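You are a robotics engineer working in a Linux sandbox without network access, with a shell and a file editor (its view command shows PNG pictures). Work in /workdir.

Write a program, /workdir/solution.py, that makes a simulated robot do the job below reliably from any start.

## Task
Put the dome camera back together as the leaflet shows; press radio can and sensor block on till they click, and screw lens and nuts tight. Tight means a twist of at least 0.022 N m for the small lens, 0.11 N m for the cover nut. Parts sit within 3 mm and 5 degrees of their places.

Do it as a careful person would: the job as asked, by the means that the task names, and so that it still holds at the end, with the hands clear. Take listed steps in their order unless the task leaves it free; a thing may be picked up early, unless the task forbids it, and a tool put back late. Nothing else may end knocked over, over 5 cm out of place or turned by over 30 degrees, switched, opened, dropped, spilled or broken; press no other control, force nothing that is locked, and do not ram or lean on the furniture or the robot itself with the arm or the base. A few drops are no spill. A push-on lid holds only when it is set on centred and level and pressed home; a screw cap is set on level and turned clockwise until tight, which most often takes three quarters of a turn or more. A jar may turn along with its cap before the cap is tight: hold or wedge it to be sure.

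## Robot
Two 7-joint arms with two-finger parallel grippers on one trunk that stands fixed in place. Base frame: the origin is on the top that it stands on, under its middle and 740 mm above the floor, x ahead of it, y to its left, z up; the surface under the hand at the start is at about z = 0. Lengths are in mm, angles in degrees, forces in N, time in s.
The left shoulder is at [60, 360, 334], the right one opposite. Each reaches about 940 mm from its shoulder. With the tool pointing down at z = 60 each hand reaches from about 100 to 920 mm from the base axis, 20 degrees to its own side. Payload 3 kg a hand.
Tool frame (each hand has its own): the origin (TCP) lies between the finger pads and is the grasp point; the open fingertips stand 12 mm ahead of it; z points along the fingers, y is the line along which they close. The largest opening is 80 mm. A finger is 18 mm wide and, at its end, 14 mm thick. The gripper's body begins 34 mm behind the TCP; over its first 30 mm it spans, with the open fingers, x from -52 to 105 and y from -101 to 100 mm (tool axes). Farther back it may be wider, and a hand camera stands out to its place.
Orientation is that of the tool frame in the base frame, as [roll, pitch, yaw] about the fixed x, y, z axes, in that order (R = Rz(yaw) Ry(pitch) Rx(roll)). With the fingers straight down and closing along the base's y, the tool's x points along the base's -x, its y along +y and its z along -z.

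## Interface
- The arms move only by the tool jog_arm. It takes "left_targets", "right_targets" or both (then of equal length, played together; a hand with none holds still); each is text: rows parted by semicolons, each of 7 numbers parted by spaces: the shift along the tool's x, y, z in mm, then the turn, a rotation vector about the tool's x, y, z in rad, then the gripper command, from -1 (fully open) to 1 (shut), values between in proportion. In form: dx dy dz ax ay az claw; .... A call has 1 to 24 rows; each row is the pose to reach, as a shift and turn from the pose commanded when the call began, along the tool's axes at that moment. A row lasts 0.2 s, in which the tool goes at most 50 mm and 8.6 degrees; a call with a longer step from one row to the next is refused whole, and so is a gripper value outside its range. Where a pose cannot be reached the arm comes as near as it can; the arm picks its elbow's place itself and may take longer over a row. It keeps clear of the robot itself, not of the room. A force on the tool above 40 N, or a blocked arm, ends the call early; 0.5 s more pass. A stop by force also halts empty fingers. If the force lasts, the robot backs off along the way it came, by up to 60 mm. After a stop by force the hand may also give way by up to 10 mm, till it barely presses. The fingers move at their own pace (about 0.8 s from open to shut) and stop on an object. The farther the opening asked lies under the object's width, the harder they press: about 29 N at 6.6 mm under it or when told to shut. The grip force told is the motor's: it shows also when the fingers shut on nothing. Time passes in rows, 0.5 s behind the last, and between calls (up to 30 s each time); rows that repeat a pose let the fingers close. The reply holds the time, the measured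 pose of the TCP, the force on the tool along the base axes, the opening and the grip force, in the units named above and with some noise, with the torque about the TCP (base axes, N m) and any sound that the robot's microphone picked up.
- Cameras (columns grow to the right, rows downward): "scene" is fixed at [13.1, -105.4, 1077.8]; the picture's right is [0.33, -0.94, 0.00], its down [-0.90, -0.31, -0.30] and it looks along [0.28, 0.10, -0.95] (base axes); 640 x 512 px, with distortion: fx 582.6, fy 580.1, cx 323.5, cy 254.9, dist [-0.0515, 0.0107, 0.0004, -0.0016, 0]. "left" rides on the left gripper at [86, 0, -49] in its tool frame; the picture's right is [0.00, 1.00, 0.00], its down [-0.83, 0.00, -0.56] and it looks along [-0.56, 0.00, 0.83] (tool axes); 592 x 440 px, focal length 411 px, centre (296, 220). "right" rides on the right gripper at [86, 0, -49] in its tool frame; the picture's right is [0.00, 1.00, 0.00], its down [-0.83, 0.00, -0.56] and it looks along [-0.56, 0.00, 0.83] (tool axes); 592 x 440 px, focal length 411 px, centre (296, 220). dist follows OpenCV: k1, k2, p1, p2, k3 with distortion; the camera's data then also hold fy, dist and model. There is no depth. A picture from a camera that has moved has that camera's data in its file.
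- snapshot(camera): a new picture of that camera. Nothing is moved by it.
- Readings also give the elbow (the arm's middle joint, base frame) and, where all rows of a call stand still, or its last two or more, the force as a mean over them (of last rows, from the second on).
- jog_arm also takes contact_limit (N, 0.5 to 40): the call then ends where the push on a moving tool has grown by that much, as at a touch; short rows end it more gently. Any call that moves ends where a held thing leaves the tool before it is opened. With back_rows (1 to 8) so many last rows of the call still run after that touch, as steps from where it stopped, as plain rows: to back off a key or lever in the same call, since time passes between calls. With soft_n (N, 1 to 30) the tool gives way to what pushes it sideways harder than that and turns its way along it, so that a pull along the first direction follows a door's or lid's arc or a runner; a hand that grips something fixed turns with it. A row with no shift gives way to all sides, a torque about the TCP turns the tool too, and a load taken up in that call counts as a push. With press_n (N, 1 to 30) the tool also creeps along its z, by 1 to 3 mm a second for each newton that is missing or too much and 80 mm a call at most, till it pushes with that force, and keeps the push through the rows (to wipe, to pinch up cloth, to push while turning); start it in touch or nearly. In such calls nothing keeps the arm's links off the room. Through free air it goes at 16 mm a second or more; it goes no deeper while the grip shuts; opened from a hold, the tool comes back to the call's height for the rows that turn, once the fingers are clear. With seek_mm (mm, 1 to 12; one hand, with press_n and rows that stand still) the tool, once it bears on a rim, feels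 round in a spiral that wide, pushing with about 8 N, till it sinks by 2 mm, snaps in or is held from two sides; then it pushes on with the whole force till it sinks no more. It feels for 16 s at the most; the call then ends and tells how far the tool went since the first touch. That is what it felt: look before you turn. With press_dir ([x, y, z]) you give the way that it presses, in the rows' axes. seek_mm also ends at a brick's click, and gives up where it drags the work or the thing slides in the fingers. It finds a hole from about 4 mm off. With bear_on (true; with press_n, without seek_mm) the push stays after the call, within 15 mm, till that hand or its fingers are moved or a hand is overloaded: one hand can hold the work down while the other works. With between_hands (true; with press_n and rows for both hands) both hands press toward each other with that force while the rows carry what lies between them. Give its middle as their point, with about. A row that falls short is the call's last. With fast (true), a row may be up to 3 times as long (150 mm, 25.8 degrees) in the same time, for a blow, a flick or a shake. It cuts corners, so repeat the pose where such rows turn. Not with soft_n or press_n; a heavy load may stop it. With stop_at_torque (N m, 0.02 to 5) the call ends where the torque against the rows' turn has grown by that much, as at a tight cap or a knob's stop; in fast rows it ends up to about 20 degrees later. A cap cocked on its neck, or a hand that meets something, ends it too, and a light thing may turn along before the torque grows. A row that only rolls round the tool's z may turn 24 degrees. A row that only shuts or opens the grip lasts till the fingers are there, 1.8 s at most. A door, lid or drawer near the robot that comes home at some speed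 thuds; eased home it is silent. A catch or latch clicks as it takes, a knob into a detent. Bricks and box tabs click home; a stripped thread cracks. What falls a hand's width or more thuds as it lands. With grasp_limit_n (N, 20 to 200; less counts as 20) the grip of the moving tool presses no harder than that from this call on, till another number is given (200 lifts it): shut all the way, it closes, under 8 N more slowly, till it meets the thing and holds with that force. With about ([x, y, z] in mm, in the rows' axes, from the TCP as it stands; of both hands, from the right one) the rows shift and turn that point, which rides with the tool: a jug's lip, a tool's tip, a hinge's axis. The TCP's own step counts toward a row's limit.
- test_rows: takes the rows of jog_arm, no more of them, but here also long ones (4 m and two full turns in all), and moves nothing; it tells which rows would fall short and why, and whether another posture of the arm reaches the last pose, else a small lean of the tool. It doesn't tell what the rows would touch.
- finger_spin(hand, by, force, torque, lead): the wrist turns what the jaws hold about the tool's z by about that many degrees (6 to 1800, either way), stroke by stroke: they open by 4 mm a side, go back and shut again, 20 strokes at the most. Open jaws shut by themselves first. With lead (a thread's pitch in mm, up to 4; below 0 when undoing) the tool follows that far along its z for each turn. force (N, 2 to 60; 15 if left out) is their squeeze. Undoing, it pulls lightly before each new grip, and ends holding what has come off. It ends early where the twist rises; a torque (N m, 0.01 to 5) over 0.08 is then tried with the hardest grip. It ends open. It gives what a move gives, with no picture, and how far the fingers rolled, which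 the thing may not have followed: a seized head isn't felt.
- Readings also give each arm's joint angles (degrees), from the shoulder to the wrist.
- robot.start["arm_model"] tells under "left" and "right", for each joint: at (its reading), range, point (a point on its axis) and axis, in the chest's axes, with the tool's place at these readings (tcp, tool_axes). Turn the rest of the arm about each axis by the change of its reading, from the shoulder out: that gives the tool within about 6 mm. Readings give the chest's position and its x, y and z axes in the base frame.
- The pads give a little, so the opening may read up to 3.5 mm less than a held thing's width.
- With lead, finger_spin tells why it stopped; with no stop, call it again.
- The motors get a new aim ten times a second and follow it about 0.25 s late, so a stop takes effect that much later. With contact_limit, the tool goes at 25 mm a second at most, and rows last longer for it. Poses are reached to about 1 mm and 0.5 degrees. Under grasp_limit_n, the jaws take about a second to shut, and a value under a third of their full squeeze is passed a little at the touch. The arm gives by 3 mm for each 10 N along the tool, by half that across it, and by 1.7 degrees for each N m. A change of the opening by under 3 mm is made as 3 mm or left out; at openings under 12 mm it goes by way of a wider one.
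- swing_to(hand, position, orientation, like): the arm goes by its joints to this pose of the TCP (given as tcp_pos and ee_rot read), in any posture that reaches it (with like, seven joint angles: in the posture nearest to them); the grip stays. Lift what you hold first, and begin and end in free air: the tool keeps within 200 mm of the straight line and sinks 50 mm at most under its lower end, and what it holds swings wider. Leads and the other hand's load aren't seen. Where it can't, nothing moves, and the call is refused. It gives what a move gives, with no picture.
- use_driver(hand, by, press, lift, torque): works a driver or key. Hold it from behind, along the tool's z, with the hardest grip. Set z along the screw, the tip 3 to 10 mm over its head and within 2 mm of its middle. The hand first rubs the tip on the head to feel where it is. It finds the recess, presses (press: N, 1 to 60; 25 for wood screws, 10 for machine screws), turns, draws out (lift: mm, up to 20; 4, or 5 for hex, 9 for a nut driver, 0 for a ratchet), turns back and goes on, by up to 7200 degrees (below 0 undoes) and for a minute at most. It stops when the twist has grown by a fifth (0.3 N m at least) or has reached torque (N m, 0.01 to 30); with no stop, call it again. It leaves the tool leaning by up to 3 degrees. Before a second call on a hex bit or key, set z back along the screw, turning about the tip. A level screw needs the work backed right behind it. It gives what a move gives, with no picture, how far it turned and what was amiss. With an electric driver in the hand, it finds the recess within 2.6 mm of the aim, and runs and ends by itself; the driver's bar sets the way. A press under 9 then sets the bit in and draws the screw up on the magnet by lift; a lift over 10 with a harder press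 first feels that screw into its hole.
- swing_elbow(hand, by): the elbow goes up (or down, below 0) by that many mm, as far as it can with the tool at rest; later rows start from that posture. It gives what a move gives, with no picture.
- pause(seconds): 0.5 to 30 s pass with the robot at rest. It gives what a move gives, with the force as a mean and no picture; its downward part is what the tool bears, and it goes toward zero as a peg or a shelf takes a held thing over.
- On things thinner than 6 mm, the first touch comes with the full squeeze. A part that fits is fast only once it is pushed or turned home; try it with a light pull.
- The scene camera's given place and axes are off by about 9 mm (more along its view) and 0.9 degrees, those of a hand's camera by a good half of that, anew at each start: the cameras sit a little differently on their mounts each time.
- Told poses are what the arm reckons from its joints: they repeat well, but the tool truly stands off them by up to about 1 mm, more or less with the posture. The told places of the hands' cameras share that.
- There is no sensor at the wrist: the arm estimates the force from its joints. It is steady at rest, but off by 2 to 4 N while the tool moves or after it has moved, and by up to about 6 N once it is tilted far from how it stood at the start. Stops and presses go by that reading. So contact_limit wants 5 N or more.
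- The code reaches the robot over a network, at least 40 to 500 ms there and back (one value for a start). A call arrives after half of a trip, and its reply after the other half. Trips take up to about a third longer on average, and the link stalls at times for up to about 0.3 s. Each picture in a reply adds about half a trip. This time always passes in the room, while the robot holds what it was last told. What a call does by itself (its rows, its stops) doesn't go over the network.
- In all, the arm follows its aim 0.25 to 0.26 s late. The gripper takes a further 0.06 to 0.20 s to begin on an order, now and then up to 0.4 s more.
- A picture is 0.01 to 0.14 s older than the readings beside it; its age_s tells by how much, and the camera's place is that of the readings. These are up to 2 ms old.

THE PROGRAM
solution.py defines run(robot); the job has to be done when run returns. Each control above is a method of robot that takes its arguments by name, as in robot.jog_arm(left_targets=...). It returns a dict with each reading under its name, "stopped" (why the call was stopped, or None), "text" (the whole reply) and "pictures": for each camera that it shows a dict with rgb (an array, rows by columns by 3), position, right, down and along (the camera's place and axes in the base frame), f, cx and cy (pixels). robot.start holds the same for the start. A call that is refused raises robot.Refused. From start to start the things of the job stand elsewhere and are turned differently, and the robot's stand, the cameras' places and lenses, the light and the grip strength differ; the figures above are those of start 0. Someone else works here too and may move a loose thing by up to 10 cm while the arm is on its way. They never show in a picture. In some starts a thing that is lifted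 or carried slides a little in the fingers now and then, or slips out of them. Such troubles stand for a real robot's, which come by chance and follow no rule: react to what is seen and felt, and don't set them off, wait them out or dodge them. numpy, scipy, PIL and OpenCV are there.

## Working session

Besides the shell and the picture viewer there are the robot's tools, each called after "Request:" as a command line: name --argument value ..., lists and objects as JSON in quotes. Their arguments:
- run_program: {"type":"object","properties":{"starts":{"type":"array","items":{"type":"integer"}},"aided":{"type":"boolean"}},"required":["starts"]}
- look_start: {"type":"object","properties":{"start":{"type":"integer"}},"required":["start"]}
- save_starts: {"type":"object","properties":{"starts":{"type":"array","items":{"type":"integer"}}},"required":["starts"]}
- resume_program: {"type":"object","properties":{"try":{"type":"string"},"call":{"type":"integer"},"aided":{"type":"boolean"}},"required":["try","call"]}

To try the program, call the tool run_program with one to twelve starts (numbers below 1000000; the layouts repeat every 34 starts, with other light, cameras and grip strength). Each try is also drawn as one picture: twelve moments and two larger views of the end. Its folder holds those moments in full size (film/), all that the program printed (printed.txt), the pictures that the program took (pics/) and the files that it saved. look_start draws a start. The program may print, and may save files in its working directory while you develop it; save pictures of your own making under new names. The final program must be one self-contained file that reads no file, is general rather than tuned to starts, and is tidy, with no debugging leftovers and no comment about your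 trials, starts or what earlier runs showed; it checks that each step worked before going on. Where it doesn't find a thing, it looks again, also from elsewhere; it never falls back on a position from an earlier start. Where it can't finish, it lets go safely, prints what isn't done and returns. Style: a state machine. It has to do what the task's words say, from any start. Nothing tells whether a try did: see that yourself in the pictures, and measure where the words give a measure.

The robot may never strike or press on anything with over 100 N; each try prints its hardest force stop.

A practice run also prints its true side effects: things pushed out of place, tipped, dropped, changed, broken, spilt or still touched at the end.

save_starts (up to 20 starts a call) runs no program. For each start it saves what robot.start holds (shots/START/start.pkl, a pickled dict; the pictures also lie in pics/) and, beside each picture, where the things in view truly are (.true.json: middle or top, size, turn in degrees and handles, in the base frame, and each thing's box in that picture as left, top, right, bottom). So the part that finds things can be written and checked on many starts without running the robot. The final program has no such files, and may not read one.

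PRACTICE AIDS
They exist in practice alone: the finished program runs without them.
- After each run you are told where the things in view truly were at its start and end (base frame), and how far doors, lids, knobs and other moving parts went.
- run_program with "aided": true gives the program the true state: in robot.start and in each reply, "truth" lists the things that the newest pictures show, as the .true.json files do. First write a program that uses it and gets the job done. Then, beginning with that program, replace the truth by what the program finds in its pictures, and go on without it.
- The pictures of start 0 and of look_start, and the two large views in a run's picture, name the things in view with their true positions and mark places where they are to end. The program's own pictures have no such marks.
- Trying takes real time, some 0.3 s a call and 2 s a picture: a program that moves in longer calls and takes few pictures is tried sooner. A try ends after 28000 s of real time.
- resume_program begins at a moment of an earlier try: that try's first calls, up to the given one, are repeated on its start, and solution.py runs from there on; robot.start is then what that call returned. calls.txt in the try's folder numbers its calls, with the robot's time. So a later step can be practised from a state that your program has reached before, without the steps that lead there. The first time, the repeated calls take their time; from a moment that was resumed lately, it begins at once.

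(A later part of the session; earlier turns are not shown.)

```bash
cd /workdir; cat src/f_room.py src/g_drive.py
```

```text
# ---------------------------------------------------------------- the room

# Fixed to the robot's stand: the camera post with its bracket, and the feet of the arms.
STAND = [Round(52, 0, 46), box(190, 62, 40, 104, at=(-15, 0)),
         *[box(188, 186, 0, 20, at=(-6, y)) for y in (-360, 360)],
         *[box(150, 150, 0, 70, at=(-20, y)) for y in (-360, 360)],
         *[Round(r, 0, z, at=(60, y)) for r, z in ((76, 40), (68, 100), (60, 300)) for y in (-360, 360)]]
# Fixed to the kit board, about the dome base: the board itself and its holders.
MAT = [box(330, 810, -MAT_TOP, 0, at=(55, 0))]
HOLDERS = [box(24, 26, 0, 5, at=(-60, 135)), Round(8, 0, 11, at=(-50, -137)), Round(8, 0, 4, at=(10, -137)),
           *[Round(3, 0, 5, at=(-60, y)) for y in (200, 245, 290)], *[Round(5, 0, 9, at=(30 + x, 255 + y)) for x, y in STUDS]]


class Room:
    """What the arms have to keep clear of: furniture, the parts fitted so far and the loose ones."""

    def __init__(self):
        self.board = None
        self.fitted, self.loose = [], []

    def rest(self, kind, R, xy, lift=0.0):
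        """The pose with these axes that has its middle over xy and lies on the mat or the table, or lift above."""
        pose = kind.resting(R, xy, 0.0)
        skin = pose(kind.skin)
        over_mat = MAT[0].distance_across(self.board.inv()(skin)[:, :2]) < -0.5
        return pose.shifted((max(0.0, (MAT_TOP * over_mat - skin[:, 2]).max()) + lift) * Z)

    def ceiling(self):
        """The height that clears all parts."""
        return max([68.0] + [thing.pose.p[2] + thing.kind.height for thing in self.fitted]) if self.board else 290.0

    def furniture_distance(self, points):
        z = points[..., 2]
        post = np.hypot(points[..., 0] + 0.2 * np.maximum(z - 100, 0), points[..., 1]) - 24
        distances = [post, distance_to(STAND[:2], points)]
        if self.board:
            x, y, _ = np.moveaxis(self.board.inv()(points), -1, 0)
            leaflet = np.maximum.reduce([(229 - x) * 0.878 + z * 0.479, np.abs(y) - 213, z - 268])
            distances += [leaflet, y + 640, 435 - x]
        return np.min(distances, 0)

    def ground_distance(self, points):
        return np.minimum(points[..., 2], distance_to(MAT + HOLDERS, self.board.inv()(points)))

    def clearance(self, balls, without=None):
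        """How far the nearest of the balls is from the table and all that stands on it, up to 10 mm."""
        nearest = min(10.0, (self.furniture_distance(balls[:, :3]) - balls[:, 3]).min())
        low = balls[balls[:, 2] - balls[:, 3] < self.ceiling() + 10]
        if not len(low):
            return nearest
        points, radii = low[:, :3], low[:, 3]
        bodies = [(STAND[2:], Pose())]
        bodies += [thing.body for thing in self.fitted + self.loose if thing is not without
                   and (norm(points[:, :2] - thing.middle[:2]) - radii).min() < thing.kind.radius + 20]
        distances = [self.ground_distance(points)] + [distance_to(shape, pose.inv()(points)) for shape, pose in bodies]
        return min(nearest, (np.min(distances, 0) - radii).min())

    def free_spots(self, radius, without):
        """Spots on the mat with room for a part and the fingers, those in easy reach of both hands first."""
        spots = self.board(grid(np.arange(-100, 220, 12), np.arange(-400, 400, 12), [1]))
        local = self.board.inv()(spots)
        room = np.minimum(distance_to(HOLDERS, local), 25 - MAT[0].distance_across(local[:, :2]) - 10)
        for thing in self.fitted + self.loose:
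            if thing is not without:
                room = np.minimum(room, norm(spots[:, :2] - thing.middle[:2]) - thing.kind.radius)
        cost = norm(spots[:, :2] - (self.board.p[0] + 140, 0)) + 6 * np.maximum(0, radius + 40 - room)
        chosen = []
        for index in np.argsort(cost):
            if room[index] > radius + 20 and all(norm(spots[index] - spot) > 35 for spot in chosen):
                chosen.append(spots[index])
            if len(chosen) == 6:
                break
        return chosen

    def open_ground(self, points):
        """Which points lie on the table, off the stand and the leaflet."""
        x, y, _ = self.board.inv()(points).T
        return ((x > -375) & (x < 420) & (np.abs(y) < 640) & ((x < 235) | (np.abs(y) > 215)) & (np.hypot(x, y) > 80)
                & (distance_to(STAND, points * (1, 1, 0) + Z) > 3))


# ---------------------------------------------------------------- recognising parts

LEVEL_ENOUGH = 4.0
CONVINCING = 0.55


def colour_cast(views):
    """The camera's tint, judged by the green mat."""
    chroma = np.vstack([view.chroma[::4, ::4].reshape(-1, 2) for view in views])
    greenish = chroma[(chroma[:, 0] < -0.15) & (chroma[:, 1] < 0.1)]
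    return np.median(greenish, 0) - HUES["mat"][0] if len(greenish) else np.zeros(2)


def hue_peaks(kind, view):
    """Pixels where a patch of the kind's colour and size lies on bare ground, best first."""
    centre = view.on_level(view.centre, MAT_TOP + kind.height / 2)
    size = max(3, round(0.8 * kind.radius * view.f / norm(centre - view.camera.p))) | 1
    own = view.colours[kind.hue] if kind.hue != "grey" else np.maximum.reduce(
        [view.colours[name] for name in ("grey", "dark", "violet")])
    own = own[::2, ::2]
    inner, outer = cv2.blur(own, (size, size)), cv2.blur(own, (2 * size + 1,) * 2)
    response = cv2.GaussianBlur(np.sqrt(np.maximum(inner, 0)) * (1 - (4 * outer - inner) / 3), (0, 0), size / 6)
    rows, columns = np.nonzero((response >= cv2.dilate(response, np.ones((size, size)))) & (response > 0.3))
    order = np.argsort(-response[rows, columns])
    return 2.0 * np.c_[columns, rows][order]


def sought(shape, view, pose, mm, others=()):
    """(likeness, pose) of the best match within so many mm."""
    return view.search(shape, pose, round(mm * view.f / norm(pose.p - view.camera.p)) + 1, others)


def rated(kind, views, pose, others=()):
    likeness = np.mean([view.likeness(kind.shape, pose, 1, others).max() for view in views])
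    return Thing(kind, pose, float(likeness) / kind.typical)


def spun_to_keys(kind, view, pose, others=()):
    """The pose turned about its axis till the marks on a round body match."""
    step = 75 / kind.radius
    poses = [pose * flat(0, 0, 0, yaw) for yaw in np.arange(0, kind.symmetry, step)]
    return max(poses, key=lambda turned: view.likeness(kind.keys, turned, 1, [(kind.shape, turned), *others]).max())


def guesses(kind, view, spot, room, reach, others, fallen=False, tilted=False):
    """Poses on the view's ray to the spot that match best: upright, or else also fallen over, or also tilted."""
    def tried(R, near, mm, lift=0.0):
        pose = room.rest(kind, R, near, lift)
        for _ in range(2):
            pose = room.rest(kind, R, view.on_level(view.project(near), pose(kind.middle)[2]), lift)
        return *sought(kind.shape, view, pose, mm, others), lift

    def best(options, count=1):
        return sorted(options, key=lambda option: -option[0])[:count]

    found = best((tried(R, spot, reach, lift) for R in kind.attitudes("upright") for lift in {0.0, kind.perch}),
                 4 if kind.symmetry == 360 else 1 + bool(kind.perch))
    if fallen:
        found += best((tried(R, spot, reach) for R in kind.attitudes("lying")), 4)
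        found += best(tried(R, spot, reach) for R in kind.attitudes("inverted"))
    axes = [turn(Z, yaw) @ X for yaw in range(0, 360, 45)] + [Z, -Z]
    for option in [option for option in found if option[1].tilt < 135 and tilted]:
        for angle in (24, 14, 10, 6):
            _, pose, lift = option
            option, = best([option] + [tried(turn(axis, angle) @ pose.R, pose(kind.middle), 4, lift) for axis in axes])
        found.append(option)
    return [pose for _, pose, _ in found]


def crossing(views, points):
    """The point nearest to the rays from each view through its point."""
    weights = [np.eye(3) - 0.999 * np.outer(ray, ray) for ray in (unit(p - v.camera.p) for v, p in zip(views, points))]
    return np.linalg.solve(sum(weights), sum(w @ p for w, p in zip(weights, points)))


def slid(kind, views, pose, others):
    """The Thing fitted to the views by sliding and turning it on its level."""
    return rated(kind, views, Fit(kind.shape, views, pose, (2, 2, 0.05, 0, 0, 6), (5, 3, 2), others).pose, others)


def refined(kind, views, pose, room, others):
    """Things near the pose as the views show them together: one fitted freely, and one set level if it nearly is."""
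    seen = [sought(kind.shape, view, pose, 7, others)[1].p for view in views]
    free = Fit(kind.shape, views, Pose(crossing(views, seen), pose.R), (2, 2, 2, 6, 6, 6), (5, 4, 3, 2, 2), others).pose
    things = [rated(kind, views, free, others)]
    if free.tilt < 15:
        level = min((room.rest(kind, turn(Z, free.yaw), free(kind.middle), lift) for lift in {0.0, kind.perch}),
                    key=lambda resting: abs(resting.p[2] - free.p[2]))
        things.append(slid(kind, views, level, others))
    return things


def credit(thing, room):
    """A Thing's score, lessened the less likely its attitude is where it lies."""
    tilt, over_edge = thing.pose.tilt, abs(MAT[0].distance_across(room.board.inv()(thing.middle)[:2])) < thing.kind.radius + 3
    if tilt < 0.01:
        return thing.score
    if tilt > 120:
        return 0.72 * thing.score
    return thing.score * (0.8 if tilt < LEVEL_ENOUGH else 0.93 if over_edge or tilt > 75 else 0.82)


def identify(kind, views, spot, room, reach, others=()):
    """The likeliest Thing of this kind near the spot, however it lies."""
    things = [thing for pose in guesses(kind, views[0], spot, room, reach, others, fallen=True, tilted=True)
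              for thing in refined(kind, views, pose, room, others)]
    thing = max(things, key=lambda thing: credit(thing, room))
    if kind.keys:
        thing, = sorted(refined(kind, views, spun_to_keys(kind, views[0], thing.pose, others), room, others),
                        key=lambda thing: credit(thing, room))[-1:]
    return thing


def spot_things(view, kinds, room):
    """All that may be a loose part of these kinds in the view."""
    found, others = [], [thing.body for thing in room.fitted]
    for kind in kinds:
        spots = view.on_level(hue_peaks(kind, view), MAT_TOP + kind.height / 2)
        spots = spots[room.open_ground(spots) & view.shows(spots, others, border=8)]
        for spot in spots[:8 if kind.hue == "grey" else 4]:
            poses = guesses(kind, view, spot, room, 2 + kind.radius / 2, others, fallen=kind.tumbles and kind.radius < 21)
            thing = max((slid(kind, [view], pose, others) for pose in poses), key=lambda thing: credit(thing, room))
            found.append(Thing(kind, thing.pose, credit(thing, room)))
    return found


def sifted(things, wanted):
    """The surest things that do not overlap, no more of each kind than wanted lists; large and coloured ones go first."""
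    def rank(thing):
        return thing.score + 0.3 * (thing.kind.hue != "grey") + min(thing.score, CONVINCING) * min(thing.kind.radius / 25, 1)

    kept, wanted = [], list(wanted)
    for thing in sorted(things, key=rank, reverse=True):
        apart = all(norm((thing.middle - other.middle)[:2]) > 0.7 * (thing.kind.radius + other.kind.radius) for other in kept)
        if apart and thing.kind in wanted and thing.score > (0.45 if thing.kind.hue == "grey" else 0.3):
            wanted.remove(thing.kind)
            kept.append(thing)
    return kept


# ---------------------------------------------------------------- driving the robot

FULL_GAP = 80.0
GAZE = unit(vec(-0.5624, 0, 0.8269))
GIVEN_MOUNT = Pose((86, 0, -49), np.c_[Y, np.cross(GAZE, Y), GAZE])


class Setback(Exception):
    """A step did not go as planned."""


def camera_pose(picture):
    axes = np.c_[picture["right"], picture["down"], picture["along"]]
    return Pose(picture["position"], Rotation.from_matrix(axes).as_matrix())


def aimed_at(target, distance, R):
    """The tool pose with these axes whose camera looks at the target from that distance."""
    return Pose(target - R @ (distance * GAZE + GIVEN_MOUNT.p), R)


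class Body:
    """The robot with its newest readings."""

    def __init__(self, robot):
        self.robot, self.reading = robot, robot.start
        chest = Pose(self.reading["chest position"], np.array(self.reading["chest axes"]).T)
        self.hands = [Hand(self, name, Arm(self.reading["arm_model"][name], chest)) for name in HANDS]

    def other(self, hand):
        return self.hands[hand is self.hands[0]]

    def call(self, control, **arguments):
        """Runs a control and tells why it was stopped, if it was."""
        try:
            self.reading = getattr(self.robot, control)(**arguments)
        except self.robot.Refused as refusal:
            raise Setback(f"{control} was refused: {refusal}") from None
        return self.reading["stopped"]

    def picture(self, camera):
        return self.robot.snapshot(camera=camera)["pictures"][camera]

    def overview(self):
        """The scene camera's picture, freed of its distortion."""
        picture = self.picture("scene")
        given, ideal = (np.array([[picture["f"], 0, picture["cx"]], [0, fy, picture["cy"]], [0, 0, 1]])
                        for fy in (picture.get("fy", picture["f"]), picture["f"]))
        rgb = cv2.undistort(picture["rgb"], given, np.array(picture.get("dist", np.zeros(5)), float), None, ideal)
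        return View({**picture, "rgb": rgb}, camera_pose(picture), Pose(), FULL_GAP)


class Hand:
    """One arm with its gripper and camera. held is the part in the fingers, posed in tool axes.

    offset shifts the places told with this hand's pictures into the frame that both hands share.
    """

    def __init__(self, body, name, arm):
        self.body, self.name, self.arm = body, name, arm
        self.mount, self.cast, self.offset = GIVEN_MOUNT, np.zeros(2), np.zeros(3)
        self.opening, self.held = FULL_GAP, None
        self.biases, self.bias = [], np.zeros(3)

    def read(self, key):
        return np.array(self.body.reading[f"{self.name}_{key}"], float)

    @property
    def pose(self):
        R = Rotation.from_euler("xyz", self.read("ee_rot"), degrees=True).as_matrix()
        return Pose(self.read("tcp_pos") + self.bias + self.offset, R)

    @property
    def q(self):
        return self.read("joint angles")

    @property
    def gap(self):
        return float(self.read("finger_gap"))

    def jog(self, steps, **options):
        """Goes through the steps, each a Pose in the tool's present axes."""
        claw = 1 - 2 * self.opening / FULL_GAP
        rows = "; ".join(" ".join(f"{value:.4f}" for value in (*step.p, *rotvec(step.R), claw)) for step in steps)
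        return self.body.call("jog_arm", **{f"{self.name}_targets": rows}, **options)

    def move(self, goal, stride=40.0, **options):
        """Goes straight to the goal; tells why it stopped short, if it did."""
        change = self.pose.inv() * goal
        spin = rotvec(change.R)
        count = max(1, math.ceil(max(norm(change.p) / stride, math.degrees(norm(spin)) / 8)))
        count = count if count <= 24 or norm(change.p) > 24 * 45 else 24
        shares = np.arange(1, count + 1) / count
        return self.jog([Pose(share * change.p, cv2.Rodrigues(share * spin)[0]) for share in shares], **options)

    def go(self, goal, stride=40.0, **options):
        stopped = self.move(goal, stride, **options)
        if stopped:
            raise Setback(f"the {self.name} hand was stopped: {stopped}")

    def grip(self, opening, **options):
        self.opening = float(np.clip(opening, 0, FULL_GAP))
        self.jog([Pose()], **options)

    def swing(self, q):
        pose = self.arm.pose(q)
        stopped = self.body.call("swing_to", hand=self.name, position=pose.p.tolist(), like=np.asarray(q).tolist(),
                                 orientation=Rotation.from_matrix(pose.R).as_euler("xyz", degrees=True).tolist())
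        if stopped:
            raise Setback(f"the {self.name} arm was stopped: {stopped}")

    def look(self):
        self.body.call("pause", seconds=0.5)
        picture = self.body.picture(self.name)
        tool = camera_pose(picture) * GIVEN_MOUNT.inv()
        self.biases.append(tool.p - self.read("tcp_pos"))
        self.bias = np.median(self.biases, 0)
        return View(picture, tool.shifted(self.offset), self.mount, self.gap, self.cast)
```

```bash
cd /workdir; cat src/h_plan.py
```

```text
# ---------------------------------------------------------------- moving through the room

PARKED = vec(35, -40, 0, 85, 0, 100, 0)
ASIDE = vec(0, -40, 0, 100, 0, 90, 0)
HEADROOM = 12.0
ARM_SPACING = 36.0


def outfit(gap, held=None):
    """Balls over the hand, its fingers and the Thing that they hold, in tool axes."""
    balls = [HAND_BALLS, finger_balls(gap)]
    if held:
        skin = held.pose(held.kind.skin[::1 + len(held.kind.skin) // 60])
        balls.append(np.c_[skin, np.full(len(skin), 2.0)])
    return np.vstack(balls)


def placed_balls(pose, balls):
    return np.c_[pose(balls[:, :3]), balls[:, 3]]


class Pilot:
    """Finds postures and ways that keep clear of the room and of the robot itself, and takes them."""

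    def __init__(self, body, room):
        self.body, self.room, self.refused = body, room, []

    def leeway(self, hand, q, balls, other_q=PARKED, airborne=True):
        """The least room that is left at each posture; an airborne hand has to stay above all parts."""
        centres, radii = hand.arm.balls(q, balls)
        others, other_radii = self.body.other(hand).arm.balls(other_q)
        high = slice(7, None if airborne else len(radii) - len(balls))
        return np.minimum.reduce([
            (self.room.furniture_distance(centres[:, 7:]) - radii[7:]).min(1),
            (centres[:, high, 2] - radii[high]).min(1) - self.room.ceiling(),
            ball_gaps(centres[:, 10:], radii[10:], others, other_radii) - ARM_SPACING,
            ball_gaps(centres[:, FOREARM_END], radii[FOREARM_END], centres[:, TRUNK_END], radii[TRUNK_END])])

    def posture(self, hand, pose):
        """(cost, joint angles) of the easiest free posture for the pose, or None."""
        q = hand.arm.postures(pose)
        cost = (np.abs(q[:, 2]) + np.abs(q[:, 4]) + 8 * np.maximum(0, 15 - hand.arm.slack(q))
                + 0.15 * np.abs(q - hand.q).max(1, initial=0))
        for refused in self.refused:
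            cost += 300 * (np.abs(q - refused).max(1, initial=0) < 20)
        easiest = np.argsort(cost)[:48:2]
        if not len(easiest):
            return None
        leeway = self.leeway(hand, q[easiest], HAND_BALLS, airborne=False)
        cost = np.where(leeway > 4, cost[easiest] + 4 * np.maximum(0, 30 - leeway), np.inf)
        return (cost.min(), q[easiest][cost.argmin()]) if np.isfinite(cost.min()) else None

    def nearest_posture(self, hand, pose, like, balls):
        q = hand.arm.postures(pose)
        q = q[np.argsort(np.abs(q - like).sum(1))[:8]]
        if len(q):
            q = q[(np.abs(q - like).max(1) < 75) & (self.leeway(hand, q, balls) > 3)]
        return q[0] if len(q) else None

    def above(self, pose, balls, up=Z):
        """The pose drawn back along up until the balls clear all parts."""
        lowest = (pose(balls[:, :3])[:, 2] - balls[:, 3]).min()
        return pose.shifted(up * max(0.0, self.room.ceiling() + HEADROOM - lowest) / up[2])

    def rise(self, hand, up=Z):
        pose = hand.pose
        goal = self.above(pose, outfit(hand.gap, hand.held), up)
        if norm(goal.p - pose.p) > 3:
            hand.go(goal, stride=25 if hand.held else 40)

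    def route(self, hand, goal):
        """Postures that lead to the goal by free, straight moves of the joints."""
        balls, other_q, start = outfit(hand.gap, hand.held), self.body.other(hand).q, hand.q

        def free(a, b):
            leeway = self.leeway(hand, np.linspace(a, b, 3 + int(np.abs(a - b).max() / 4)), balls, other_q)
            return leeway.min() > min(8, leeway[0] - 1, leeway[-1] - 1)

        if free(start, goal):
            return [goal]
        chance = np.random.default_rng(len(self.refused))
        for spread in np.linspace(0, 55, 250):
            via = start + chance.uniform(0.2, 0.8) * (goal - start) + vec(0, -14, 0, -10, 0, 8, 0) + spread * chance.normal(size=7)
            if hand.arm.slack(via) > 8 and self.leeway(hand, via, balls, other_q)[0] > 15 and free(start, via) and free(via, goal):
                return [via, goal]
        raise Setback(f"the {hand.name} arm finds no free way")

    def swing(self, hand, q):
        if np.abs(hand.q - q).max() > 0.3:
            self.rise(hand)
            for posture in self.route(hand, q):
                hand.swing(posture)

    def travel(self, hand, q):
        """Parks the other arm and takes this one to the posture."""
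        other = self.body.other(hand)
        if np.abs(other.q - PARKED).max() > 8:
            self.swing(other, PARKED)
        try:
            self.swing(hand, q)
        except Setback:
            self.refused.append(q)
            raise

    def viewpoint(self, hands, target, distance, yaws=range(0, 360, 30), pitches=(34, 20, 48, 6)):
        """(hand, posture) that best looks at the target, or None; the first yaw and pitch are preferred."""
        options = [(2 * abs(pitch - pitches[0]) + 0.3 * abs(wrap(yaw - yaws[0], 180)), hand, yaw, pitch)
                   for hand in hands for yaw in yaws for pitch in pitches]
        best_cost, best = np.inf, None
        for penalty, hand, yaw, pitch in sorted(options, key=lambda option: option[0]):
            pose = aimed_at(target, distance, pointing_down(yaw, pitch))
            found = penalty < best_cost and self.posture(hand, pose)
            if found and penalty + found[0] < best_cost and self.leeway(hand, found[1], outfit(FULL_GAP))[0] > 4:
                best_cost, best = penalty + found[0], (hand, found[1])
        return best


def ball_gaps(centres, radii, others, other_radii):
    squares = dot(centres, centres)[:, :, None] + dot(others, others)[:, None] - 2 * centres @ others.transpose(0, 2, 1)
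    return (np.sqrt(np.maximum(squares, 0)) - radii[:, None] - other_radii).min((1, 2))


# ---------------------------------------------------------------- choosing grasps

PICK_PLAY, RELEASE_PLAY = 10.0, 7.0
PITCHES = (0, 12, -12, 24, -24, 36, 48)


class Station:
    """A tool pose near the work, with the free pose above it and the posture there."""

    def __init__(self, cost, pose, hover, q):
        self.cost, self.pose, self.hover, self.q = cost, pose, hover, q

    @property
    def up(self):
        return unit(self.hover.p - self.pose.p + 1e-3 * Z)


class Plan:
    """How one hand takes a part and where it puts it: in its place (direct), or down on the mat for a better grasp."""

    def __init__(self, hand, thing, width, pick, put, direct):
        self.hand, self.thing, self.width, self.pick, self.put, self.direct = hand, thing, width, pick, put, direct


class Grasps:
    def __init__(self, pilot):
        self.pilot, self.room, self.hands = pilot, pilot.room, pilot.body.hands

    def station(self, hand, pose, gap, thing, held=None):
        """A Station at the pose if the hand fits there with this opening; thing itself is no obstacle."""
        def clearance(at):
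            return self.room.clearance(placed_balls(at, outfit(gap)), without=thing)

        room = clearance(pose)
        found = room > 0.2 and self.pilot.posture(hand, pose)
        if not found:
            return None
        balls, closing = outfit(gap, held), pose.R[:, 1]
        for up in (unit(Z - closing * closing[2]), -pose.R[:, 2]):
            hover = self.pilot.above(pose, balls, up)
            q = self.pilot.nearest_posture(hand, hover, found[1], balls)
            if q is not None and all(clearance(pose.shifted(mm * up)) > 0.2 for mm in (12, 30)):
                return Station(found[0] + 8 * max(0.0, 4 - room), pose, hover, q)
        return None

    def direct(self, thing, goal, hands):
        """The best Plan that takes an upright part straight to the goal, or None."""
        kind, best = thing.kind, None
        upright = flat(*thing.pose.p, thing.pose.yaw)
        for hand in hands:
            puts = {}
            for jaw, width in kind.closings(kind.jaws):
                grip = Pose((0, 0, kind.tips + FINGERTIP), pointing_down(jaw - 90))
                pick = self.station(hand, upright * grip, width + PICK_PLAY, thing)
                for spin in range(0, 360, kind.symmetry or 15) if pick else ():
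                    key = (jaw + spin) % 360, width
                    if key not in puts:
                        puts[key] = self.station(hand, goal * flat(0, 0, 0, spin) * grip, width + RELEASE_PLAY, thing,
                                                 Thing(kind, grip.inv()))
                    put = puts[key]
                    cost = pick.cost + put.cost + 0.1 * np.abs(pick.q - put.q).max() if put else np.inf
                    if cost < (best[0] if best else np.inf):
                        best = cost, Plan(hand, thing, width, pick, put, True)

    def holds(self, thing):
        """(cost, tool axes, width, pitch, pitch for setting down) for ways to take a part however it lies."""
        kind, pose, found = thing.kind, thing.pose, []
        if not kind.symmetry and pose.tilt > LEVEL_ENOUGH:
            pose = pose * flat(0, 0, 0, math.degrees(math.atan2(pose.R[2, 1], pose.R[2, 0])))
        closings = kind.closings((0, 90, *kind.jaws))
        for (jaw, width), skew, roll in product(closings, (0, 20, -20) if len(closings) == 4 or pose.tilt > 60 else (0,), (0, 14, -14)):
            closing = pose.R @ turn(Z, jaw) @ X
            slope = math.degrees(math.asin(np.clip(closing[2], -1, 1)))
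            if abs(slope - roll) > 26 or (roll and abs(slope) > 40):
                continue
            level = pointing_down(math.degrees(math.atan2(closing[1], closing[0])) - 90 + skew) @ turn(X, -roll)
            span = width + 0.3 * (abs(skew) / 20 * max(kind.section[:2]) + abs(slope - roll) / 20 * kind.height)
            lean = float(signed_angle(level[:, 1], -level[:, 2], pose.R[:, 2] - level[:, 1] * (level[:, 1] @ pose.R[:, 2])))
            for pitch in PITCHES:
                setting = float(np.clip(wrap(pitch - lean), min(PITCHES), max(PITCHES)))
                left = abs(wrap(pitch - lean) - setting)
                cost = 0.8 * abs(pitch) + 3 * abs(slope - roll) + abs(roll) + 4 * abs(skew)
                if left < kind.tipping - 10 or pose.tilt > 135:
                    found.append((cost + 0.4 * abs(setting) + 2 * left, level @ turn(Y, pitch), span, pitch, setting))
                if 60 < pose.tilt:
                    found.append((cost + 260, level @ turn(Y, pitch), span, pitch, pitch))
        return sorted(found, key=lambda hold: hold[0])

    def seat_pads(self, thing, R, width, swivel):
        """The tool pose with these axes that has most of the part between the pads and keeps the fingertips off
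        the ground, both now and after the hand has pitched by swivel; None if there is none."""
        kind, (_, _, z0, z1) = thing.kind, thing.kind.section
        spine = thing.pose(np.linspace((0, 0, z0), (0, 0, z1), 15))
        tcps = spine.mean(0) + grid([0, -3, 3, -6, 6], [0], np.arange(3, -17, -1.0)) @ R.T
        local = (spine - tcps[:, None]) @ R
        overlap = (z1 - z0) * np.mean((np.abs(local[..., 0]) < 8) & (np.abs(local[..., 2] - 1) < 10.5), 1)
        outer = (width + PICK_PLAY) / 2 + 14
        tips = tcps[:, None] + grid([-9, 9], [-outer, -width / 2, width / 2, outer], [FINGERTIP]) @ R.T
        upright = R @ turn(Y, swivel) @ R.T
        fits = (self.room.ground_distance(tips).min(1) > 1.2) & (overlap > min(4, (z1 - z0) / 2))
        fits &= (tips @ upright[2]).min(1) > (thing.pose(kind.skin) @ upright[2]).min() + 1
        if kind.stepped:
            fits &= thing.pose.inv()(tips)[..., 2].min(1) > z0 + 0.8
        merit = np.where(fits, overlap - 0.25 * norm(local.mean(1)), -np.inf)
        return Pose(tcps[merit.argmax()], R) if fits.any() else None

    def setting_down(self, hand, held, width, pitch, thing):
        """The Station for setting the held part down on a free spot of the mat, or None."""
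        for spot in self.room.free_spots(held.kind.radius, thing)[:6]:
            stations = []
            for yaw in range(0, 360, 30):
                R = pointing_down(yaw, pitch)
                pose = held.kind.resting(R @ held.pose.R, spot, MAT_TOP) * held.pose.inv()
                stations.append(self.station(hand, pose, width + PICK_PLAY, thing, held))
            if any(stations):
                return min(filter(None, stations), key=lambda station: station.cost)
        return None

    def fetch(self, thing, hands):
        """The best Plan that takes a part as it lies and stands it up on the mat, or None."""
        picks = []
        for penalty, R, width, pitch, setting in self.holds(thing):
            if picks and penalty > min(pick[0] for pick in picks) - 25:
                break
            tool = self.seat_pads(thing, R, width, setting - pitch)
            for hand in hands if tool else ():
                pick = self.station(hand, tool, width + PICK_PLAY, thing)
                picks += [(penalty + pick.cost, hand, pick, width, setting)] if pick else []
        for _, hand, pick, width, setting in sorted(picks, key=lambda pick: pick[0])[:5]:
            put = self.setting_down(hand, Thing(thing.kind, pick.pose.inv() * thing.pose), width, setting, thing)
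            if put:
                return Plan(hand, thing, width, pick, put, False)
        return None

    def plan(self, thing, goal, hands):
        level = thing.pose.tilt < LEVEL_ENOUGH
        return (level and self.direct(thing, goal, hands)) or self.fetch(thing, hands)
```

```bash
cd /workdir; cat src/i_job.py
```

```text
# ---------------------------------------------------------------- calibrating the hands' cameras

# Views of the dome base as (yaw, pitch, distance, offset of the aim).
CALIBRATION_VIEWS = ((-45, 34, 230, (0, 0)), (-45, 0, 215, (20, 20)), (45, 10, 215, (-20, 20)),
                     (-135, 10, 215, (20, -20)), (135, 15, 215, (-20, -20)), (-90, 50, 225, (0, 0)))


def find_base(view):
    """(likeness, pose) of the dome base's rim, which stands near the middle of the mat."""
    mat = np.argwhere(cv2.blur(view.colours["mat"], (15, 15)) > 0.9)[:, ::-1]
    middle = np.median(view.on_level(mat, MAT_TOP), 0) if len(mat) else np.zeros(3)
    spots = view.on_level(hue_peaks(BASE, view)[:12], MAT_TOP)
    found = [sought(BASE_RIM, view, Pose(spot), 45) for spot in (middle, *spots)]
    return max(found, key=lambda pair: pair[0] - max(0.0, norm(pair[1].p - middle) - 120) / 500)


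def calibrated(views, base):
    """(mount, pose of the base, support) that make all views of the dome base agree."""
    seen = []
    for view in views:
        depths = [base.shifted(depth * view.camera.R[:, 2]) for depth in range(-18, 19, 2)]
        _, pose = max((sought(BASE_RIM, view, pose, 48) for pose in depths), key=lambda pair: pair[0])
        if not seen:
            base = Pose(base.p, spun_to_keys(BASE, view, pose).R)
        seen.append(Fit(BASE.shape, [view], Pose(pose.p, base.R), (5, 5, 8, 0, 0, 2), (4, 3, 2, 2)).pose.p)
    rows = np.vstack([*(np.c_[-view.tool.R, np.eye(3)] for view in views), vec(0, 0, 0, 0, 0, 3)])
    shift, place = np.linalg.lstsq(rows, np.r_[np.ravel(seen), 3 * MAT_TOP], rcond=None)[0].reshape(2, 3)
    mount, base = GIVEN_MOUNT.shifted(shift), Pose(place, base.R)

    def placed(x, view):
        return base.nudged(np.r_[x[6:9], 0, 0, x[9]]), view.tool * mount.nudged(x[:6])

    x, support, _ = fit_edges(BASE.shape, views, placed, (5, 5, 5, 0.01, 0.01, 0.01, 5, 5, 0.3, 0.02), (5, 4, 3, 2, 2))
    return mount.nudged(x[:6]), placed(x, views[0])[0], support


# ---------------------------------------------------------------- the job

# Where the hands look for parts, about the dome base: at first, and when one is missing.
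SURVEY_SPOTS = ((110, 330), (-160, 290), (-170, 90), (110, 110), (110, -110), (-170, -90), (-160, -290), (110, -330))
SEARCH_SPOTS = [(x, y) for x in (-30, -250, 170) for y in (-430, -210, 0, 210, 430)]
TOUCH, CLICK_FORCE = 6.0, 28.0
SEATED = 1.3
TWISTS = {LENS: 0.035, NUT: 0.16}
MOST_SETBACKS = 9


class Job:
    """A state machine: each state is a method that returns the next one, or raises a Setback."""

    def __init__(self, robot):
        self.body, self.room = Body(robot), Room()
        self.pilot = Pilot(self.body, self.room)
        self.grasps = Grasps(self.pilot)
        self.steps, self.setbacks = list(STEPS), 0
        self.uncalibrated = list(self.body.hands)
        self.thing = self.plan = self.views = None
        self.doubted = []

    def run(self):
        state = self.wake
        while state:
            try:
                state = state()
            except Setback as setback:
                print(f"Setback: {setback}")
                self.setbacks += 1
                state = self.recover if self.setbacks < MOST_SETBACKS else self.finish

    @property
    def step(self):
        return self.steps[0]

    @property
    def hand(self):
        return self.plan.hand

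    @property
    def host(self):
        return next(thing for thing in self.room.fitted if thing.kind is self.step.host)

    @property
    def goal(self):
        return self.host.pose * self.step.place

    def around(self, *without):
        return [thing.body for thing in self.room.fitted if thing not in without]

    def look_at(self, target, distance, hands=None, **directions):
        """(hand, view) of the target from above, or None where no hand can take one."""
        found = self.pilot.viewpoint(hands or self.body.hands, target, distance, **directions)
        if not found:
            return None
        self.pilot.travel(*found)
        return found[0], found[0].look()

    # Getting to know the scene

    def wake(self):
        for hand in self.body.hands:
            self.pilot.swing(hand, ASIDE)
        return self.locate

    def locate(self):
        view = self.body.overview()
        view.cast = colour_cast([view])
        likeness, pose = find_base(view)
        if likeness < 0.2:
            raise Setback("the dome base is not in sight")
        self.room.board, self.room.fitted = pose, [Thing(BASE, pose)]
        return self.calibrate

    def calibrate(self):
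        hand, base = self.uncalibrated[0], self.room.fitted[0]
        mirror = np.sign(hand.arm.shoulder[1])
        looks = [self.look_at(base.pose.p + (*aim, 17), distance, [hand], yaws=[mirror * yaw + change for change in (0, 20, -20)],
                              pitches=[pitch, pitch - 12]) for yaw, pitch, distance, aim in CALIBRATION_VIEWS]
        views = [view for _, view in filter(None, looks)]
        if len(views) < 4:
            raise Setback(f"the {hand.name} camera cannot view the dome base")
        hand.cast = colour_cast(views)
        for view in views:
            view.cast = hand.cast
        mount, pose, support = calibrated(views, base.pose)
        if support < 0.5:
            raise Setback(f"the {hand.name} camera's views of the dome base disagree")
        if len(self.uncalibrated) == len(HANDS):
            base.pose = flat(*pose.p[:2], MAT_TOP, pose.yaw)
            self.room.board = Pose(base.pose.p)
        hand.mount, hand.offset = mount, base.pose.p - pose.p
        self.uncalibrated.remove(hand)
        return self.calibrate if self.uncalibrated else self.survey

    def scan(self, target, distance=330, **directions):
        """Takes a view of the target and adds the parts in it to the known loose ones."""
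        look = self.look_at(target, distance, **directions)
        if look:
            wanted = [step.kind for step in self.steps]
            things = spot_things(look[1], dict.fromkeys(wanted), self.room)
            for thing in things:
                thing.score -= 0.25 * sum(kind is thing.kind and norm(spot - thing.middle[:2]) < 12 for kind, spot in self.doubted)
            self.room.loose = sifted(self.room.loose + things, wanted)

    def survey(self):
        for x, y in SURVEY_SPOTS:
            self.scan(self.room.board((x, y, 0)))
        return self.choose

    def candidates(self):
        return sorted((thing for thing in self.room.loose if thing.kind is self.step.kind), key=lambda thing: -thing.score)

    def search(self):
        """Looks for the missing part, first where it was last."""
        spots = self.room.board([(x, y, 0) for x, y in (*SURVEY_SPOTS, *SEARCH_SPOTS)])
        if self.thing:
            last = self.thing.middle * (1, 1, 0)
            spots = [last, *sorted(spots, key=lambda spot: norm(spot - last))]
        for spot in spots:
            self.scan(spot, yaws=[yaw + 45 * self.setbacks for yaw in range(0, 360, 30)])
            if self.candidates():
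                return self.choose
        raise Setback(f"the {self.step.kind.name} is not in sight")

    # Taking a part

    def choose(self):
        if not self.steps:
            return self.finish
        if not self.candidates():
            return self.search
        self.thing = self.candidates()[0]
        return self.inspect

    def recognised(self, thing):
        """Takes this for the part's pose if it is convincing; else the part counts as missing."""
        self.room.loose = [other for other in self.room.loose if other is not self.thing]
        if thing.score < CONVINCING or thing.kind is not self.step.kind:
            self.doubted.append((self.step.kind, self.thing.middle[:2]))
            return False
        self.thing = thing
        self.room.loose.append(thing)
        return True

    def inspect(self):
        kind, spot = self.step.kind, self.thing.middle
        look = self.look_at(spot, 165 + 1.1 * kind.radius, pitches=(22, 34, 10, 48, 0, -12))
        look = look or self.look_at(spot, 280)
        if not look:
            raise Setback(f"no hand can look at the {kind.name}")
        hand, view = look
        self.views = [view]
        thing = identify(kind, self.views, spot, self.room, 14, self.around())
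        if thing.score > 0.7 * CONVINCING and (thing.pose.tilt > 0.1 or thing.score < 0.8):
            yaw = Pose(R=view.tool.R @ pointing_down()).yaw
            look = self.look_at(thing.middle, 165 + 1.1 * kind.radius, [hand], pitches=(0, 10, -12, 22),
                                yaws=[yaw + change for change in (60, -60, 90, -90, 35, -35, 130, -130)])
            self.views += [look[1]] if look else []
            thing = identify(kind, self.views, thing.middle, self.room, 6, self.around())
        if not self.recognised(thing):
            return self.choose
        self.plan = self.grasps.plan(thing, self.goal, self.body.hands)
        if not self.plan:
            raise Setback(f"no grasp fits the {kind.name}")
        return self.approach

    def approach(self):
        """Looks once more from right above the grasp."""
        self.pilot.travel(self.hand, self.plan.pick.q)
        self.views = [self.views[0], self.hand.look()]
        things = refined(self.step.kind, self.views, self.thing.pose, self.room, self.around())
        thing = max(things, key=lambda thing: credit(thing, self.room))
        if thing.pose.tilt < 0.1:
            thing = slid(thing.kind, self.views[-1:], thing.pose, self.around())
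        if not self.recognised(Thing(thing.kind, thing.pose, rated(thing.kind, self.views[-1:], thing.pose, self.around()).score)):
            return self.choose
        plan = self.grasps.plan(self.thing, self.goal, [self.hand])
        if not plan:
            raise Setback(f"no grasp fits the {thing.kind.name}")
        self.plan = plan
        return self.pick

    def pick(self):
        hand, plan, station = self.hand, self.plan, self.plan.pick
        if np.abs(hand.q - station.q).max() > 10:
            self.pilot.travel(hand, station.q)
        else:
            hand.go(station.hover)
        hand.opening = min(FULL_GAP, plan.width + PICK_PLAY)
        hand.go(station.pose.shifted(26 * station.up), stride=15)
        hand.go(station.pose.shifted(6 * station.up), stride=5, contact_limit=TOUCH)
        hand.go(station.pose, stride=3, contact_limit=TOUCH)
        self.body.call("pause", seconds=0.5)
        held = hand.pose.inv() * self.thing.pose
        if self.thing.kind.soft:
            hand.grip(plan.width + 4)
        hand.grip(plan.width - 1.2 if self.thing.kind.soft else 0)
        if not plan.width - (5 if plan.direct else 14) < hand.gap < plan.width + (2 if plan.direct else 6):
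            raise Setback(f"the fingers did not close on the {self.thing.kind.name}")
        squared = (station.pose.inv() * flat(*self.thing.pose.p, self.thing.pose.yaw)).R if plan.direct else held.R
        hand.held = Thing(self.thing.kind, Pose(held.p * (1, not plan.direct, 1), squared))
        self.room.loose.remove(self.thing)
        hand.go(hand.pose.shifted(10 * station.up), stride=4)
        self.pilot.rise(hand, station.up)
        return self.carry

    def check_hold(self):
        if self.hand.gap < min(self.hand.held.kind.section[:2]) - 6:
            raise Setback(f"the {self.hand.held.kind.name} has left the fingers")

    def carry(self):
        self.check_hold()
        self.pilot.travel(self.hand, self.plan.put.q)
        self.check_hold()
        return self.align if self.plan.direct else self.set_down

    def let_go(self, hand, play, up=Z):
        self.thing = Thing(hand.held.kind, hand.pose * hand.held.pose)
        hand.held = None
        hand.grip(hand.gap + play)
        hand.go(hand.pose.shifted(12 * up), stride=5)
        self.pilot.rise(hand, up)
        hand.grip(FULL_GAP)

    def set_down(self):
        hand, station = self.hand, self.plan.put
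        hand.go(station.pose.shifted(14 * station.up), stride=20)
        hand.move(station.pose.shifted(-3 * Z), stride=4, contact_limit=5)
        self.let_go(hand, PICK_PLAY + 4, station.up)
        self.room.loose.append(self.thing)
        return self.inspect

    # Fitting a part

    def sight_host(self, view, hand):
        others = self.around(self.host) + ([(hand.held.kind.shape, view.tool * hand.held.pose)] if hand.held else [])
        fit = Fit(self.host.kind.shape, [view], self.host.pose, (1, 1, 0.05, 0, 0, 0.5), (6, 4, 3, 2), others)
        if fit.support > 0.3 and fit.count > 20:
            self.host.pose = fit.pose

    def sight_held(self, view, hand):
        held = hand.held
        fit = max((Fit(held.kind.shape, [view], view.tool * held.pose.shifted(slide * Z), (0.04, 0.2, 1, 0, 0.05, 0.5), (5, 4, 3, 2),
                       axes=view.tool.R) for slide in np.arange(0, 9, 1.5)), key=lambda fit: fit.support)
        if fit.support > 0.25:
            held.pose = view.tool.inv() * fit.pose

    def seat(self):
        """The tool pose that has the held part in its place, turned as near as may be to how it is held now."""
        held, goal = self.hand.held, self.goal
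        spin = (goal.inv() * self.hand.pose * held.pose).yaw
        spin -= wrap(spin, held.kind.symmetry) if held.kind.symmetry else 0
        return goal * flat(0, 0, 0, spin) * held.pose.inv()

    def align(self):
        hand = self.hand
        hand.go(self.seat().shifted((self.step.entry + 9) * Z), stride=20)
        view = hand.look()
        self.sight_held(view, hand)
        self.sight_host(view, hand)
        for lift in (5, 2):
            hand.go(self.seat().shifted((self.step.entry + lift) * Z), stride=5)
            self.body.call("pause", seconds=0.5)
        return self.insert

    def height(self, seat):
        return self.hand.pose.p[2] - seat.p[2]

    def insert(self):
        hand, seat = self.hand, self.seat()
        hand.move(seat.shifted(-2 * Z), stride=4, contact_limit=TOUCH)
        if self.step.fixing:
            return self.click if self.step.fixing == "click" else self.screw
        for _ in range(3):
            if self.height(seat) < SEATED:
                return self.release
            hand.jog([Pose()] * 2, press_n=8, seek_mm=3)
            hand.move(Pose((*hand.pose.p[:2], seat.p[2] - 2), seat.R), stride=4, contact_limit=TOUCH)
        raise Setback(f"the {self.step.kind.name} does not go into its place")

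    def click(self):
        hand, seat = self.hand, self.seat()
        if self.height(seat) > self.step.entry - 1.5:
            hand.jog([Pose()] * 2, press_n=8, seek_mm=3)
        hand.jog([Pose()] * 10, press_n=CLICK_FORCE)
        hand.jog([Pose()] * 5, press_n=3)
        if self.height(seat) > SEATED:
            raise Setback(f"the {self.step.kind.name} did not click home")
        return self.release

    def screw(self):
        hand = self.hand
        self.body.call("finger_spin", hand=hand.name, by=1440, force=20, torque=TWISTS[self.step.kind], lead=1.0)
        return self.release

    def release(self):
        self.let_go(self.hand, RELEASE_PLAY)
        return self.verify

    def verify(self):
        view, kind = self.hand.look(), self.step.kind
        place = self.goal * flat(0, 0, 0, (self.goal.inv() * self.thing.pose).yaw)
        thing = slid(kind, [view], place, self.around())
        self.room.fitted.append(thing)
        print(f"Fitted: {kind.name}")
        self.steps.pop(0)
        self.setbacks, self.thing = 0, None
        return self.choose

    # Trouble and the end

    def recover(self):
        for hand in self.body.hands:
            if hand.held:
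                return self.finish
            hand.grip(max(hand.opening, hand.gap + PICK_PLAY))
            self.pilot.rise(hand)
            hand.grip(FULL_GAP)
        if self.uncalibrated:
            return self.wake
        return self.choose

    def finish(self):
        for step in self.steps:
            print(f"Not done: {step.kind.name}")
        return None


def run(robot):
    Job(robot).run()
```

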